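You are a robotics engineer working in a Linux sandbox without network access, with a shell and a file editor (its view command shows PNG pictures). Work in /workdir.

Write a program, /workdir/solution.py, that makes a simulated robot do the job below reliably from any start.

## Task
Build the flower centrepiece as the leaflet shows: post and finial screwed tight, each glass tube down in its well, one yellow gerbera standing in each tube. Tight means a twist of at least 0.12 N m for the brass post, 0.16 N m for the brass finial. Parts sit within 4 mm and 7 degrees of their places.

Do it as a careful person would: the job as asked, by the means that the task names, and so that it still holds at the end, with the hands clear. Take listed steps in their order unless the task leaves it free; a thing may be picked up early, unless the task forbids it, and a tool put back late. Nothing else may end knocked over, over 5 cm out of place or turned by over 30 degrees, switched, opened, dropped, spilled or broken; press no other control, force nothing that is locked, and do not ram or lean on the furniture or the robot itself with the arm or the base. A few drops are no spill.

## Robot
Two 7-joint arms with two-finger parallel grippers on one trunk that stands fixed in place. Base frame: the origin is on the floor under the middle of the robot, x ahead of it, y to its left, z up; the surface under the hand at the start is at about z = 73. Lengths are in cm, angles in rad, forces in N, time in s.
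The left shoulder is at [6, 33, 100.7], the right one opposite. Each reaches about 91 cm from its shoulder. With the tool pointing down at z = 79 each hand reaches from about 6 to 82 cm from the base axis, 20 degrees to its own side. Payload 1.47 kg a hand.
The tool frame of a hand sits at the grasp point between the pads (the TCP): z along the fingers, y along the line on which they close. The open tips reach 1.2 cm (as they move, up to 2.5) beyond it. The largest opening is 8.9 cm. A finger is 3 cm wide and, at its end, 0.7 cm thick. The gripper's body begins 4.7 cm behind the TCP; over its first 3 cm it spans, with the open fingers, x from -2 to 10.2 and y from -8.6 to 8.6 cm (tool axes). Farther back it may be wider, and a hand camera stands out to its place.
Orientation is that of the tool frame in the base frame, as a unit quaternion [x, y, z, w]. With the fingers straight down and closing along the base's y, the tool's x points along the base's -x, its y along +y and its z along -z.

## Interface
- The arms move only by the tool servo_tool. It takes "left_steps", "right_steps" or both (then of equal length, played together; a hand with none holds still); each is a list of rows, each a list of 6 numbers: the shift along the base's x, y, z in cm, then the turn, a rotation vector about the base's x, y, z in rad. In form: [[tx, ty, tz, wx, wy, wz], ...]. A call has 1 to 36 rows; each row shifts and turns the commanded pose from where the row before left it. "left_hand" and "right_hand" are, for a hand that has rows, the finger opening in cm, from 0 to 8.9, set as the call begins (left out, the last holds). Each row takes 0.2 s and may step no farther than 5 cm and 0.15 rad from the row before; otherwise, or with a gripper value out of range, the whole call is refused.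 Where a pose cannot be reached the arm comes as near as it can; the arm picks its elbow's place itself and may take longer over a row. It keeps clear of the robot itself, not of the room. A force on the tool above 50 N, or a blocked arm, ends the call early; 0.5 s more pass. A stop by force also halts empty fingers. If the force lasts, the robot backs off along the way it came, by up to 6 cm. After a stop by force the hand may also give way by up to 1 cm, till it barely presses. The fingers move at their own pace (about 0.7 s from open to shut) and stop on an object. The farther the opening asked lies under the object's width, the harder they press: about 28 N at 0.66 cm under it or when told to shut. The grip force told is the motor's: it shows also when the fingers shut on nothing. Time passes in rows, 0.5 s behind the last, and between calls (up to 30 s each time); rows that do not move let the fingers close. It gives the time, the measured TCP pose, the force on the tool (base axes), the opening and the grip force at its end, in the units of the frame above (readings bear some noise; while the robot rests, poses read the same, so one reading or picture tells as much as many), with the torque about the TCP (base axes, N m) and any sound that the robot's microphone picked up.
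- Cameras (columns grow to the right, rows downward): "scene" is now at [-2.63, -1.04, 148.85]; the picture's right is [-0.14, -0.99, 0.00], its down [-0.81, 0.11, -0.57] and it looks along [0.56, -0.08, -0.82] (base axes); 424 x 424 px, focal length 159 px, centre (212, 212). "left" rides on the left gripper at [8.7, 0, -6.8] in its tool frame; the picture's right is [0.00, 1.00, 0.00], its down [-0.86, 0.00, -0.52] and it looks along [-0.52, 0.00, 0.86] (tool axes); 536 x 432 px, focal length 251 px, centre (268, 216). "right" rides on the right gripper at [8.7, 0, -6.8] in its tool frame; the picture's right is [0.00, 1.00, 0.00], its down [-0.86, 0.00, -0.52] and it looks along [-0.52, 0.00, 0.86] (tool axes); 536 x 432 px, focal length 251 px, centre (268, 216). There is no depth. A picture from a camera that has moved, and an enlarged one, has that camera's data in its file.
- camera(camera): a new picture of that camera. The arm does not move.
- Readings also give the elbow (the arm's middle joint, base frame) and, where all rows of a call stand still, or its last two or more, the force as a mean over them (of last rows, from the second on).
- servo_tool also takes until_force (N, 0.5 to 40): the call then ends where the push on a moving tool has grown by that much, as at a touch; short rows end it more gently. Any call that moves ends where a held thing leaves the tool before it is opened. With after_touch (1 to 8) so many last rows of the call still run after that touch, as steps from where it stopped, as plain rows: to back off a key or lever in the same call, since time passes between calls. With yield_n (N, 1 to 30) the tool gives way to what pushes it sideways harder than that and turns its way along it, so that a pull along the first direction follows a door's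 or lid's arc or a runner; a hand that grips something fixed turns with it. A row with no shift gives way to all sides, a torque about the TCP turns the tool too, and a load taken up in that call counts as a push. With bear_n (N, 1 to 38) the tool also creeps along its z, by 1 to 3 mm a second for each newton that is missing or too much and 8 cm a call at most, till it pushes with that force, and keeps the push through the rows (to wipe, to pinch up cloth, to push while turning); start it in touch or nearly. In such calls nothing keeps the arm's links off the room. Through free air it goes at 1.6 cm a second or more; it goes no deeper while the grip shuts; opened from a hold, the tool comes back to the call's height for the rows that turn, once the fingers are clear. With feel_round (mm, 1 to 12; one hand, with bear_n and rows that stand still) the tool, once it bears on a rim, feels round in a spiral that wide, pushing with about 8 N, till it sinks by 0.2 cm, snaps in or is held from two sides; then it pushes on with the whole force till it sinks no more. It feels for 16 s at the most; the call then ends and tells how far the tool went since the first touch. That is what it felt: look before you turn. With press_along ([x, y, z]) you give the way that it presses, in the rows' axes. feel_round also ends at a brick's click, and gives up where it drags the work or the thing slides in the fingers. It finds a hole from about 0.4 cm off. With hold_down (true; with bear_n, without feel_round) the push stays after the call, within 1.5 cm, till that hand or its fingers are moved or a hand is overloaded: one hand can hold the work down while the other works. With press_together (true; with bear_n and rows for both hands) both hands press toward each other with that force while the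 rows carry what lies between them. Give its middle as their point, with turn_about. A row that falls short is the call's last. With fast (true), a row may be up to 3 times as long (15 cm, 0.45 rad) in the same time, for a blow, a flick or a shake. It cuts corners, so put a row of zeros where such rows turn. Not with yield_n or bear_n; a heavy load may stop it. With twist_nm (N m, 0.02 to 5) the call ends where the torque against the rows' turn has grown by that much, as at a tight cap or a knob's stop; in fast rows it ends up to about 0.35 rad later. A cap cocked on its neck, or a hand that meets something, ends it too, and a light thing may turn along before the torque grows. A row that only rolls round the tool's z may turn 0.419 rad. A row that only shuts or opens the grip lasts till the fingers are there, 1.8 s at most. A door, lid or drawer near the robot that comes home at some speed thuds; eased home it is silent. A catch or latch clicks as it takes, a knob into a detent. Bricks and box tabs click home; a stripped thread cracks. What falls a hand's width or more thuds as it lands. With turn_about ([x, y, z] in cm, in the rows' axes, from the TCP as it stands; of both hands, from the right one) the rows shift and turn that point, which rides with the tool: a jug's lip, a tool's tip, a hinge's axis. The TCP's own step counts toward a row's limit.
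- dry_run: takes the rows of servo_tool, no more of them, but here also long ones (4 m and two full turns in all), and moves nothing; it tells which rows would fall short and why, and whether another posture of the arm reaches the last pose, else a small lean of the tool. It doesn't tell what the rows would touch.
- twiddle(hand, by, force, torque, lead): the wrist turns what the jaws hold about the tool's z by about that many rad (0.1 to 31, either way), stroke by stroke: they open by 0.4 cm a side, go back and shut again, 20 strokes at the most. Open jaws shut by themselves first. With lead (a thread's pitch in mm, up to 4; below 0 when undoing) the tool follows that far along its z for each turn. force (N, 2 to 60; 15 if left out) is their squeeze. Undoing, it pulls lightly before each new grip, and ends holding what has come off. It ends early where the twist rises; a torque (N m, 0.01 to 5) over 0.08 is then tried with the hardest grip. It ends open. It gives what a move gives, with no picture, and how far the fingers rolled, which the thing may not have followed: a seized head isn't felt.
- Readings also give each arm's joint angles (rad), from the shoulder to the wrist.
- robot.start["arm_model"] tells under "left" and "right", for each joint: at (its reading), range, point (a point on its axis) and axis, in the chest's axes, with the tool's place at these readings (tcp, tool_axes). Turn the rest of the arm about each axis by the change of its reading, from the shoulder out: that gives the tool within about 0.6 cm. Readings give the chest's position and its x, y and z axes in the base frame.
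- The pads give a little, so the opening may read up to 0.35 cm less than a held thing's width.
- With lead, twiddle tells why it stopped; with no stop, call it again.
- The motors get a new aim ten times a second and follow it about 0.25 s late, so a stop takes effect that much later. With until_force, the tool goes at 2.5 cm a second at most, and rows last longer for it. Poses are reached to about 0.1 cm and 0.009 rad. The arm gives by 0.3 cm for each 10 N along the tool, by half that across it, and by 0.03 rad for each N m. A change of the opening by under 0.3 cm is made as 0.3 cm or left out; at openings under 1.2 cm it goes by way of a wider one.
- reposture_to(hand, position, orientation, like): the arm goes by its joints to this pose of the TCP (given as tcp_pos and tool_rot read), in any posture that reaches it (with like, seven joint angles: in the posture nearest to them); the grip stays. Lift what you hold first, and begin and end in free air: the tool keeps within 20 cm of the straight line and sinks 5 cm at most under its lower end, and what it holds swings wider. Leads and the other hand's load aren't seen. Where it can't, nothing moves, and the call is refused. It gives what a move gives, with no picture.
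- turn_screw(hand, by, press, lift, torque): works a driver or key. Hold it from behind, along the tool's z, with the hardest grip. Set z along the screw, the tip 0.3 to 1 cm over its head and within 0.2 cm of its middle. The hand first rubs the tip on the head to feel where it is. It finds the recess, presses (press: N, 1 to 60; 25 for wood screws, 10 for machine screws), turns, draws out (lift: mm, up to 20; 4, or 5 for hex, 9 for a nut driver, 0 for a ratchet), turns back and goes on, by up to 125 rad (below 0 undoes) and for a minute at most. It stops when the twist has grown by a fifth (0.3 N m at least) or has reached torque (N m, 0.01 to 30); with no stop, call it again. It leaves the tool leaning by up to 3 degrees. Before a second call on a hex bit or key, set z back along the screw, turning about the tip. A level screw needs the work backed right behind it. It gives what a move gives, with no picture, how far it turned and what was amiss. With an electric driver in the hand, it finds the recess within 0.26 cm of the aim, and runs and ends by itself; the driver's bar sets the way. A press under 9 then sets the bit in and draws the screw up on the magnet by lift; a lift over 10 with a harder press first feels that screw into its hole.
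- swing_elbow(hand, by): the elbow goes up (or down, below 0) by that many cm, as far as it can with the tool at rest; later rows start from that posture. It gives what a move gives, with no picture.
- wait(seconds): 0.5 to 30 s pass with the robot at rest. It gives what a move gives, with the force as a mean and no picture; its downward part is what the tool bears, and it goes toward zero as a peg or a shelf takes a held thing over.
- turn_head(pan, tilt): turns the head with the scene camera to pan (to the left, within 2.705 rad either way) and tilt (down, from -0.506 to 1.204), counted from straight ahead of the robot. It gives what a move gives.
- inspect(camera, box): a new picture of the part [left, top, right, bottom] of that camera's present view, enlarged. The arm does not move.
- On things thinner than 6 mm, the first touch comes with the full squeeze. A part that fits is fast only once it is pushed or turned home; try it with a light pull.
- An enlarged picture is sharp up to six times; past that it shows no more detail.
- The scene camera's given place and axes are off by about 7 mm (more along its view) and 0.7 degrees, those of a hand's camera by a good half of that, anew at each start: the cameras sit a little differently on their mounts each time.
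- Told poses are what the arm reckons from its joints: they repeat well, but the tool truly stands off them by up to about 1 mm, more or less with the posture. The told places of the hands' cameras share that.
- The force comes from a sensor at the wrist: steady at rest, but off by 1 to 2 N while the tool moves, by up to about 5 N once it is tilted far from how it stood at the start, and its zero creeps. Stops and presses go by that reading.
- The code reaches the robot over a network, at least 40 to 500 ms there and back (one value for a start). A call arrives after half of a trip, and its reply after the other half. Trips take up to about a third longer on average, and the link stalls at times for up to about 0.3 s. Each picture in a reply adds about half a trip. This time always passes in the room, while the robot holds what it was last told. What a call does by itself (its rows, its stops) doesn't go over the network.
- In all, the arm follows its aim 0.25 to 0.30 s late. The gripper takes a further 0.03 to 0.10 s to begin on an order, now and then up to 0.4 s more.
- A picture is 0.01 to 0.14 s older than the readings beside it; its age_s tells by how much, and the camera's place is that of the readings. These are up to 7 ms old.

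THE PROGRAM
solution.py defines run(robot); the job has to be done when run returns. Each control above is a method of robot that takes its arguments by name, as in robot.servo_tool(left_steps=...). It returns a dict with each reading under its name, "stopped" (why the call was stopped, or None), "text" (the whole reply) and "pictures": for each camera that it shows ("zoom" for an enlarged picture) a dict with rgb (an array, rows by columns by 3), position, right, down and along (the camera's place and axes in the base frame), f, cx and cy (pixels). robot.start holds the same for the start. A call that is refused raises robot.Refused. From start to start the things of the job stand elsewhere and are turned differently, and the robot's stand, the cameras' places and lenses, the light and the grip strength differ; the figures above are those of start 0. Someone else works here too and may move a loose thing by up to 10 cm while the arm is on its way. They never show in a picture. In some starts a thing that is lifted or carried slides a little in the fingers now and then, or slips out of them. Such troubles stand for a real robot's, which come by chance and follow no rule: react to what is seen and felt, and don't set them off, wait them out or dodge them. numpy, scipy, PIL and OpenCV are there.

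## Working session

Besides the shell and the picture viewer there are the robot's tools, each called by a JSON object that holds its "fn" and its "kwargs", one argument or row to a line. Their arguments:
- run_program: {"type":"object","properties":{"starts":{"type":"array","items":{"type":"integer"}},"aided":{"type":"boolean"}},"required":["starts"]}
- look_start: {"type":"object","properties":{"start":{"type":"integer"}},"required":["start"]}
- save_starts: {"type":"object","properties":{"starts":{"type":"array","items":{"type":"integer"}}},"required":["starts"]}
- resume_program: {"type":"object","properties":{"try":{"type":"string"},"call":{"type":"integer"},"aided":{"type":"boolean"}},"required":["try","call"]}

Start 0 reads:
time: 0.0
left_tcp_pos: [50.97, 9.68, 102.94]
left_tool_rot: [-0.001, 1.0, 0.0, -0.001]
left_force: [0.0, 0.0, 0.0]
left_torque: [0.0, 0.0, 0.0]
left_finger_gap: 8.87
left_finger_force: 0.0
left_joint angles: [0.096, 0.103, 0.405, 1.747, -0.042, 1.3, -2.632]
left_elbow: [13.61, 30.19, 129.3]
right_tcp_pos: [38.7, -25.42, 106.47]
right_tool_rot: [0.0, 1.0, 0.0, 0.0]
right_force: [0.0, 0.0, 0.0]
right_torque: [0.0, 0.0, 0.0]
right_finger_gap: 8.87
right_finger_force: 0.1
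right_joint angles: [1.283, -0.74, -0.73, 2.192, -0.466, 1.55, -2.431]
right_elbow: [4.6, -50.22, 124.99]
chest position: [-0.01, -0.01, 100.7]
chest axes: [[1.0, 0.0004, 0.0], [-0.0004, 1.0, 0.0], [0.0, 0.0, 1.0]]
head pan, tilt: [-0.136, 0.965]
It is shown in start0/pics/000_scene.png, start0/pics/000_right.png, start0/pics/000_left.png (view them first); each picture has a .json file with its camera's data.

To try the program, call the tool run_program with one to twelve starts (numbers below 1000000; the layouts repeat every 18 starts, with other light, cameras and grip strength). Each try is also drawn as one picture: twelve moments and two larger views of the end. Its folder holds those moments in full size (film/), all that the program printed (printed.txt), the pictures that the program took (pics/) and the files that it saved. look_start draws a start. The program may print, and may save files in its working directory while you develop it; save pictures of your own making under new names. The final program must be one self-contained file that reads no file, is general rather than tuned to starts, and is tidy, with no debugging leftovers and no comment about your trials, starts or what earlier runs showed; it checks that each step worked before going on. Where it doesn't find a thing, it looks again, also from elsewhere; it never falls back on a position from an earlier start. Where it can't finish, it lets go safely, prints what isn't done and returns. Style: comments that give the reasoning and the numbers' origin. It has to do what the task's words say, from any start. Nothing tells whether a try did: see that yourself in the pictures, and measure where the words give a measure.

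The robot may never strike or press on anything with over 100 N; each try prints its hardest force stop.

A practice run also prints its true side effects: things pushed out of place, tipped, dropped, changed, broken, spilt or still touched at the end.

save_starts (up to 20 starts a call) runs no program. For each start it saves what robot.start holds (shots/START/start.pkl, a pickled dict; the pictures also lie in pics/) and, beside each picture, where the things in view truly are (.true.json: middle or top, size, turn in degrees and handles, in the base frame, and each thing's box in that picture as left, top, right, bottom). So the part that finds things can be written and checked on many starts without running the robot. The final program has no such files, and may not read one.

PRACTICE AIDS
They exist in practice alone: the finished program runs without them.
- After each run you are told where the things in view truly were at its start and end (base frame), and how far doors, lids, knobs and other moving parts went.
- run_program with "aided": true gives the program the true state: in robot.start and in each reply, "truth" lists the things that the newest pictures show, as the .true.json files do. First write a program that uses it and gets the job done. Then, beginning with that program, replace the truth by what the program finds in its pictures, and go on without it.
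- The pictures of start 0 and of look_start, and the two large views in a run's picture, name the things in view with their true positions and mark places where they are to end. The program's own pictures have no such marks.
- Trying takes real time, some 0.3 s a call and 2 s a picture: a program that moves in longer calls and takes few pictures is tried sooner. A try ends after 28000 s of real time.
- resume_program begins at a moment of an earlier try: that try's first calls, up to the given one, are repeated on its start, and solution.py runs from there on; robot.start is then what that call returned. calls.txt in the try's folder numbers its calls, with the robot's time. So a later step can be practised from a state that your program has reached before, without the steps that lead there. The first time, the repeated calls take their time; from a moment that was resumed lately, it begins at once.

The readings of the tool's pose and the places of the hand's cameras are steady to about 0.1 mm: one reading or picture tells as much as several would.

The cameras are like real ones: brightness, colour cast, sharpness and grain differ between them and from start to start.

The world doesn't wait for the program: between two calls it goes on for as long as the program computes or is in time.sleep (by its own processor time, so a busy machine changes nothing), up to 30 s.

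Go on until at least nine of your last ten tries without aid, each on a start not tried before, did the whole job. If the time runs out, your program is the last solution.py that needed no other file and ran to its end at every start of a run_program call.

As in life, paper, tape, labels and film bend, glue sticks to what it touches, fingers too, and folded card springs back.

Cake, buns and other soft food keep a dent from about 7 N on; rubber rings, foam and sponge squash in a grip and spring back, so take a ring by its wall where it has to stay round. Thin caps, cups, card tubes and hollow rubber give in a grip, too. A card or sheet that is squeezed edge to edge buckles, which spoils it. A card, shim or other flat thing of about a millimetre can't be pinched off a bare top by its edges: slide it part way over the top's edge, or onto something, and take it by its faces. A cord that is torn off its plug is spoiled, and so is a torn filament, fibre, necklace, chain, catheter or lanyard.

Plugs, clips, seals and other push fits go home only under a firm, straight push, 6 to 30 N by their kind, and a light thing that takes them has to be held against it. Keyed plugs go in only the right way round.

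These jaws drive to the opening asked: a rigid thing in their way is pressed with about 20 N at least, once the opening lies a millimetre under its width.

```bash
cd /workdir; ls -laR . | head -50; cat start0/pics/*.json; python3 -c "import sys, numpy, scipy, cv2; print(sys.version, numpy.__version__, scipy.__version__, cv2.__version__)"; nproc; free -g
```

```text
.:
total 16
drwxr-xr-x  4 agent agent 4096 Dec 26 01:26 .
drwxr-xr-x 22 root  root  4096 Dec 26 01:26 ..
drwxr-xr-x  2 agent agent 4096 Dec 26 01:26 pics
drwxr-xr-x  3 agent agent 4096 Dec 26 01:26 start0

./pics:
total 8
drwxr-xr-x 2 agent agent 4096 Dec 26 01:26 .
drwxr-xr-x 4 agent agent 4096 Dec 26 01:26 ..

./start0:
total 12
drwxr-xr-x 3 agent agent 4096 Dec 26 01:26 .
drwxr-xr-x 4 agent agent 4096 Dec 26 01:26 ..
drwxr-xr-x 2 agent agent 4096 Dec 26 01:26 pics

./start0/pics:
total 1044
drwxr-xr-x 2 agent agent   4096 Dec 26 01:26 .
drwxr-xr-x 3 agent agent   4096 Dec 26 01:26 ..
-rw-r--r-- 1 agent agent    193 Jan  1  1970 000_left.json
-rw-r--r-- 1 agent agent 381956 Jan  1  1970 000_left.png
-rw-r--r-- 1 agent agent    191 Jan  1  1970 000_right.json
-rw-r--r-- 1 agent agent 364373 Jan  1  1970 000_right.png
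-rw-r--r-- 1 agent agent    196 Jan  1  1970 000_scene.json
-rw-r--r-- 1 agent agent 297588 Jan  1  1970 000_scene.png
{"position": [42.34, 9.61, 109.76], "right": [-0.0019, 1.0, -0.0005], "down": [0.8568, 0.0018, 0.5156], "along": [0.5156, 0.0007, -0.8568], "f": 251.3, "cx": 268.0, "cy": 216.0, "age_s": 0.114}{"position": [29.93, -25.41, 113.17], "right": [-0.0013, 1.0, 0.0], "down": [0.8565, 0.0011, 0.5162], "along": [0.5162, 0.0007, -0.8565], "f": 251.3, "cx": 268.0, "cy": 216.0, "age_s": 0.111}{"position": [-2.63, -1.04, 148.85], "right": [-0.1354, -0.9908, 0.0], "down": [-0.8146, 0.1114, -0.5692], "along": [0.564, -0.0771, -0.8222], "f": 159.4, "cx": 212.0, "cy": 212.0, "age_s": 0.126}3.13.15 (main, Aug  5 2026, 12:25:43) [GCC 15.3.0] 2.3.5 1.16.1 4.12.0
2
               total        used        free      shared  buff/cache   available
Mem:               3           0           3           0           0           3
Swap:              0           0           0
```

View /workdir/start0/pics/000_scene.png

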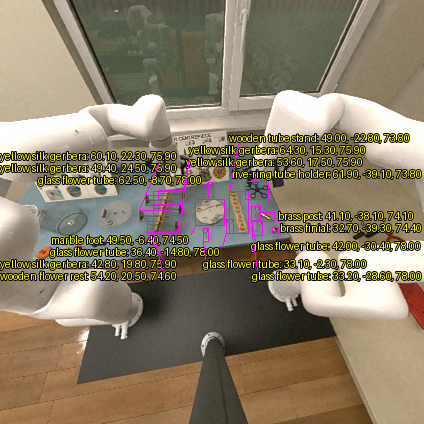

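View /workdir/start0/pics/000_right.png

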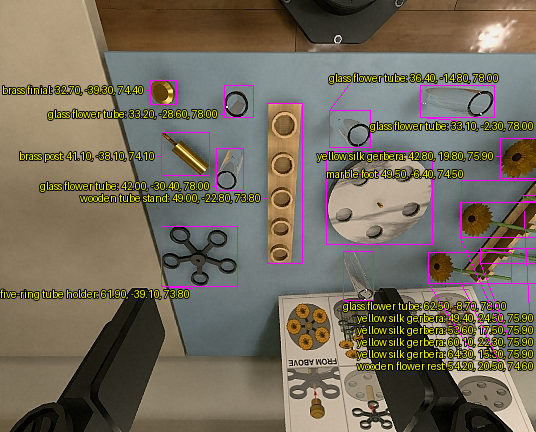

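View /workdir/start0/pics/000_left.png

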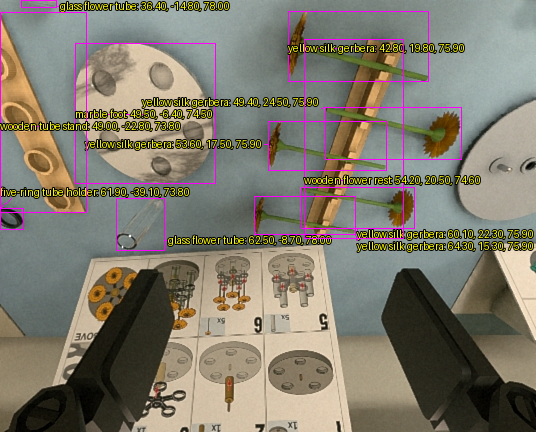

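{"fn": "save_starts", "kwargs": {
  "starts": [0,1,2,3,4,5,6,7,8,9,10,11,12,13,14,15,16,17]
}}

```text
shots/0: start.pkl, pics/000_scene.true.json, pics/000_right.true.json, pics/000_left.true.json
shots/1: start.pkl, pics/000_scene.true.json, pics/000_right.true.json, pics/000_left.true.json
shots/2: start.pkl, pics/000_scene.true.json, pics/000_right.true.json, pics/000_left.true.json
shots/3: start.pkl, pics/000_scene.true.json, pics/000_right.true.json, pics/000_left.true.json
shots/4: start.pkl, pics/000_scene.true.json, pics/000_right.true.json, pics/000_left.true.json
shots/5: start.pkl, pics/000_scene.true.json, pics/000_right.true.json, pics/000_left.true.json
shots/6: start.pkl, pics/000_scene.true.json, pics/000_right.true.json, pics/000_left.true.json
shots/7: start.pkl, pics/000_scene.true.json, pics/000_right.true.json, pics/000_left.true.json
shots/8: start.pkl, pics/000_scene.true.json, pics/000_right.true.json, pics/000_left.true.json
shots/9: start.pkl, pics/000_scene.true.json, pics/000_right.true.json, pics/000_left.true.json
shots/10: start.pkl, pics/000_scene.true.json, pics/000_right.true.json, pics/000_left.true.json
shots/11: start.pkl, pics/000_scene.true.json, pics/000_right.true.json, pics/000_left.true.json
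shots/12: start.pkl, pics/000_scene.true.json, pics/000_right.true.json, pics/000_left.true.json
shots/13: start.pkl, pics/000_scene.true.json, pics/000_right.true.json, pics/000_left.true.json
shots/14: start.pkl, pics/000_scene.true.json, pics/000_right.true.json, pics/000_left.true.json
shots/15: start.pkl, pics/000_scene.true.json, pics/000_right.true.json, pics/000_left.true.json
shots/16: start.pkl, pics/000_scene.true.json, pics/000_right.true.json, pics/000_left.true.json
shots/17: start.pkl, pics/000_scene.true.json, pics/000_right.true.json, pics/000_left.true.json
```

{"fn": "look_start", "kwargs": {
  "start": 1
}}

```text
time: 0.0
left_tcp_pos: [44.44, 12.88, 99.29]
left_tool_rot: [0.0, 1.0, 0.001, -0.001]
left_force: [0.0, 0.0, 0.0]
left_torque: [0.0, 0.0, 0.0]
left_finger_gap: 8.89
left_finger_force: 0.1
left_joint angles: [0.773, -0.138, -0.276, 2.11, -0.04, 1.168, -2.625]
left_elbow: [7.69, 33.28, 130.39]
right_tcp_pos: [37.12, -27.62, 107.96]
right_tool_rot: [0.0, 1.0, -0.001, 0.0]
right_force: [0.0, 0.0, 0.0]
right_torque: [0.0, 0.0, 0.0]
right_finger_gap: 8.89
right_finger_force: 0.1
right_joint angles: [1.269, -0.829, -0.695, 2.19, -0.496, 1.641, -2.423]
right_elbow: [3.62, -52.0, 123.5]
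chest position: [0.01, 0.0, 100.7]
chest axes: [[1.0, 0.0004, 0.0], [-0.0004, 1.0, 0.0], [0.0, 0.0, 1.0]]
head pan, tilt: [-0.178, 0.96]
pictures: runs/002_start1/pics/000_scene.png, runs/002_start1/pics/000_right.png, runs/002_start1/pics/000_left.png
```

```bash
cd /workdir; cat shots/0/pics/000_scene.true.json; echo; python3 -c "
import pickle
d=pickle.load(open('shots/0/start.pkl','rb'))
for k,v in d.items():
    if k=='pictures':
        for c,p in v.items(): print(c,{a:(b if a!='rgb' else b.shape) for a,b in p.items()})
    else: print(k,':',v)
"; ls shots/0/pics
```

```text
{"time_s": 0.0, "things": [{"name": "marble foot", "centre": [49.5, -6.4, 74.5], "size": [17.0, 17.0, 3.1], "yaw": 6.0, "tilt": 0, "foot_top_z": [73.0, 76.1], "box": [195, 199, 224, 225]}, {"name": "five-ring tube holder", "centre": [61.9, -39.1, 73.8], "size": [14.5, 15.0, 1.6], "yaw": -151.0, "tilt": 0, "foot_top_z": [73.0, 74.6], "box": [245, 181, 268, 199]}, {"name": "glass flower tube", "centre": [42.0, -30.4, 78.0], "size": [2.6, 2.6, 10.0], "yaw": -15.0, "tilt": 0, "foot_top_z": [73.0, 83.0], "box": [251, 206, 260, 220]}, {"name": "glass flower tube", "centre": [36.4, -14.8, 78.0], "size": [2.6, 2.6, 10.0], "yaw": -39.0, "tilt": 0, "foot_top_z": [73.0, 83.0], "box": [226, 219, 233, 233]}, {"name": "glass flower tube", "centre": [33.1, -2.3, 78.0], "size": [2.6, 2.6, 10.0], "yaw": 4.0, "tilt": 0, "foot_top_z": [73.0, 83.0], "box": [203, 228, 208, 241]}, {"name": "glass flower tube", "centre": [33.2, -28.6, 78.0], "size": [2.6, 2.6, 10.0], "yaw": -178.0, "tilt": 0, "foot_top_z": [73.0, 83.0], "box": [252, 221, 262, 235]}, {"name": "glass flower tube", "centre": [62.5, -8.7, 78.0], "size": [2.6, 2.6, 10.0], "yaw": 22.0, "tilt": 0, "foot_top_z": [73.0, 83.0], "box": [208, 182, 213, 197]},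 {"name": "yellow silk gerbera", "centre": [42.8, 19.8, 75.9], "size": [5.7, 6.0, 16.4], "yaw": -86.0, "tilt": 90, "foot_top_z": [73.0, 78.7], "box": [147, 221, 178, 232]}, {"name": "yellow silk gerbera", "centre": [49.4, 24.5, 75.9], "size": [5.7, 6.0, 16.4], "yaw": 94.0, "tilt": 90, "foot_top_z": [73.0, 78.7], "box": [139, 210, 169, 221]}, {"name": "yellow silk gerbera", "centre": [53.6, 17.5, 75.9], "size": [5.7, 6.0, 16.4], "yaw": -86.0, "tilt": 90, "foot_top_z": [73.0, 78.7], "box": [153, 204, 182, 215]}, {"name": "yellow silk gerbera", "centre": [60.1, 22.3, 75.9], "size": [5.7, 6.0, 16.4], "yaw": 94.0, "tilt": 90, "foot_top_z": [73.0, 78.7], "box": [145, 195, 173, 205]}, {"name": "yellow silk gerbera", "centre": [64.3, 15.3, 75.9], "size": [5.7, 6.0, 16.4], "yaw": -86.0, "tilt": 90, "foot_top_z": [73.0, 78.7], "box": [158, 190, 185, 199]}, {"name": "brass post", "centre": [41.1, -38.1, 74.1], "size": [2.2, 2.2, 8.1], "yaw": -136.0, "tilt": 90, "foot_top_z": [73.0, 75.2], "box": [260, 212, 274, 221]}, {"name": "brass finial", "centre": [32.7, -39.3, 74.4], "size": [3.0, 3.0, 2.8], "yaw": 166.0, "tilt": 0, "foot_top_z": [73.0, 75.8], "box": [272, 227, 278, 233]}, {"name": "wooden flower rest", "centre": [54.2, 20.5, 74.6], "size": [4.4, 27.0, 3.3], "yaw": -102.0, "tilt": 0, "foot_top_z": [73.0, 76.3], "box": [153, 191, 171, 232]}, {"name": "wooden tube stand", "centre": [49.0, -22.8, 73.8], "size": [4.8, 29.6, 1.7], "yaw": -90.0, "tilt": 0, "foot_top_z": [73.0, 74.7], "box": [229, 191, 248, 233]}]}
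stopped : None
text : time: 0.0
left_tcp_pos: [50.97, 9.68, 102.94]
left_tool_rot: [-0.001, 1.0, 0.0, -0.001]
left_force: [0.0, 0.0, 0.0]
left_torque: [0.0, 0.0, 0.0]
left_finger_gap: 8.87
left_finger_force: 0.0
left_joint angles: [0.096, 0.103, 0.405, 1.747, -0.042, 1.3, -2.632]
left_elbow: [13.61, 30.19, 129.3]
right_tcp_pos: [38.7, -25.42, 106.47]
right_tool_rot: [0.0, 1.0, 0.0, 0.0]
right_force: [0.0, 0.0, 0.0]
right_torque: [0.0, 0.0, 0.0]
right_finger_gap: 8.87
right_finger_force: 0.1
right_joint angles: [1.283, -0.74, -0.73, 2.192, -0.466, 1.55, -2.431]
right_elbow: [4.6, -50.22, 124.99]
chest position: [-0.01, -0.01, 100.7]
chest axes: [[1.0, 0.0004, 0.0], [-0.0004, 1.0, 0.0], [0.0, 0.0, 1.0]]
head pan, tilt: [-0.136, 0.965]
time : 0.0
left_tcp_pos : [50.97, 9.68, 102.94]
left_tool_rot : [-0.001, 1.0, 0.0, -0.001]
left_force : [0.0, 0.0, 0.0]
left_torque : [0.0, 0.0, 0.0]
left_finger_gap : 8.87
left_finger_force : 0.0
left_joint angles : [0.096, 0.103, 0.405, 1.747, -0.042, 1.3, -2.632]
left_elbow : [13.61, 30.19, 129.3]
right_tcp_pos : [38.7, -25.42, 106.47]
right_tool_rot : [0.0, 1.0, 0.0, 0.0]
right_force : [0.0, 0.0, 0.0]
right_torque : [0.0, 0.0, 0.0]
right_finger_gap : 8.87
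right_finger_force : 0.1
right_joint angles : [1.283, -0.74, -0.73, 2.192, -0.466, 1.55, -2.431]
right_elbow : [4.6, -50.22, 124.99]
chest position : [-0.01, -0.01, 100.7]
chest axes : [[1.0, 0.0004, 0.0], [-0.0004, 1.0, 0.0], [0.0, 0.0, 1.0]]
head pan, tilt : [-0.136, 0.965]
scene {'position': array([ -2.63,  -1.04, 148.85]), 'right': array([-0.1354, -0.9908,  0.    ]), 'down': array([-0.8146,  0.1114, -0.5692]), 'along': array([ 0.564 , -0.0771, -0.8222]), 'f': 159.4, 'cx': 212.0, 'cy': 212.0, 'age_s': 0.126, 'rgb': (424, 424, 3)}
right {'position': array([ 29.93, -25.41, 113.17]), 'right': array([-0.0013,  1.    ,  0.    ]), 'down': array([0.8565, 0.0011, 0.5162]), 'along': array([ 5.162e-01,  7.000e-04, -8.565e-01]), 'f': 251.3, 'cx': 268.0, 'cy': 216.0, 'age_s': 0.111, 'rgb': (432, 536, 3)}
left {'position': array([ 42.34,   9.61, 109.76]), 'right': array([-1.9e-03,  1.0e+00, -5.0e-04]), 'down': array([0.8568, 0.0018, 0.5156]), 'along': array([ 5.156e-01,  7.000e-04, -8.568e-01]), 'f': 251.3, 'cx': 268.0, 'cy': 216.0, 'age_s': 0.114, 'rgb': (432, 536, 3)}
arm_model : {'left': {'at': [0.09582, 0.1035, 0.40439, 1.7469, -0.04154, 1.30062, -2.63143], 'range': [[-3.05433, 3.05433], [-2.02458, 2.05949], [-3.05433, 3.05433], [-0.05236, 3.15905], [-3.05433, 3.05433], [-1.65806, 3.10669], [-3.05433, 3.05433]], 'point': [[6.0, 33.0, 0.0], [6.0, 33.0, 0.0], [9.01, 32.71, 29.14], [13.59, 30.2, 28.65], [44.37, 13.37, 26.94], [44.37, 13.37, 26.94], [50.99, 9.66, 17.23]], 'axis': [[0.0, 0.0, -1.0], [0.0956, 0.9954, 0.0], [-0.1028, 0.0099, -0.9947], [0.4775, 0.8777, -0.0406], [-0.8411, 0.47, 0.2677], [0.4876, 0.873, -0.0006], [0.001, 0.0002, 1.0]], 'slides': [False, False, False, False, False, False, False], 'tcp': [50.98, 9.66, 2.25], 'tool_axes': [[-1.0, -0.0008, 0.001], [-0.0008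, 1.0, -0.0002], [-0.001, -0.0002, -1.0]]}, 'right': {'at': [1.28369, -0.74037, -0.73007, 2.19283, -0.4667, 1.54915, -2.43072], 'range': [[-3.05433, 3.05433], [-2.02458, 2.05949], [-3.05433, 3.05433], [-0.05236, 3.15905], [-3.05433, 3.05433], [-1.65806, 3.10669], [-3.05433, 3.05433]], 'point': [[6.0, -33.0, 0.0], [6.0, -33.0, 0.0], [0.4, -51.96, 21.63], [4.58, -50.18, 24.27], [32.92, -30.38, 30.44], [32.92, -30.38, 30.44], [38.68, -25.43, 20.74]], 'axis': [[0.0, 0.0, 1.0], [-0.9591, 0.2832, 0.0], [-0.1911, -0.647, 0.7382], [-0.5752, 0.6832, 0.4499], [0.7577, 0.6522, -0.0217], [-0.6524, 0.7579, 0.0001], [-0.0001, 0.0, -1.0]], 'slides': [False, False, False, False, False, False, False], 'tcp': [38.68, -25.43, 5.76], 'tool_axes': [[-1.0, 0.0002, 0.0001], [0.0002, 1.0, 0.0], [-0.0001, 0.0, -1.0]]}}
000_left.json
000_left.png
000_left.true.json
000_right.json
000_right.png
000_right.true.json
000_scene.json
000_scene.png
000_scene.true.json
```

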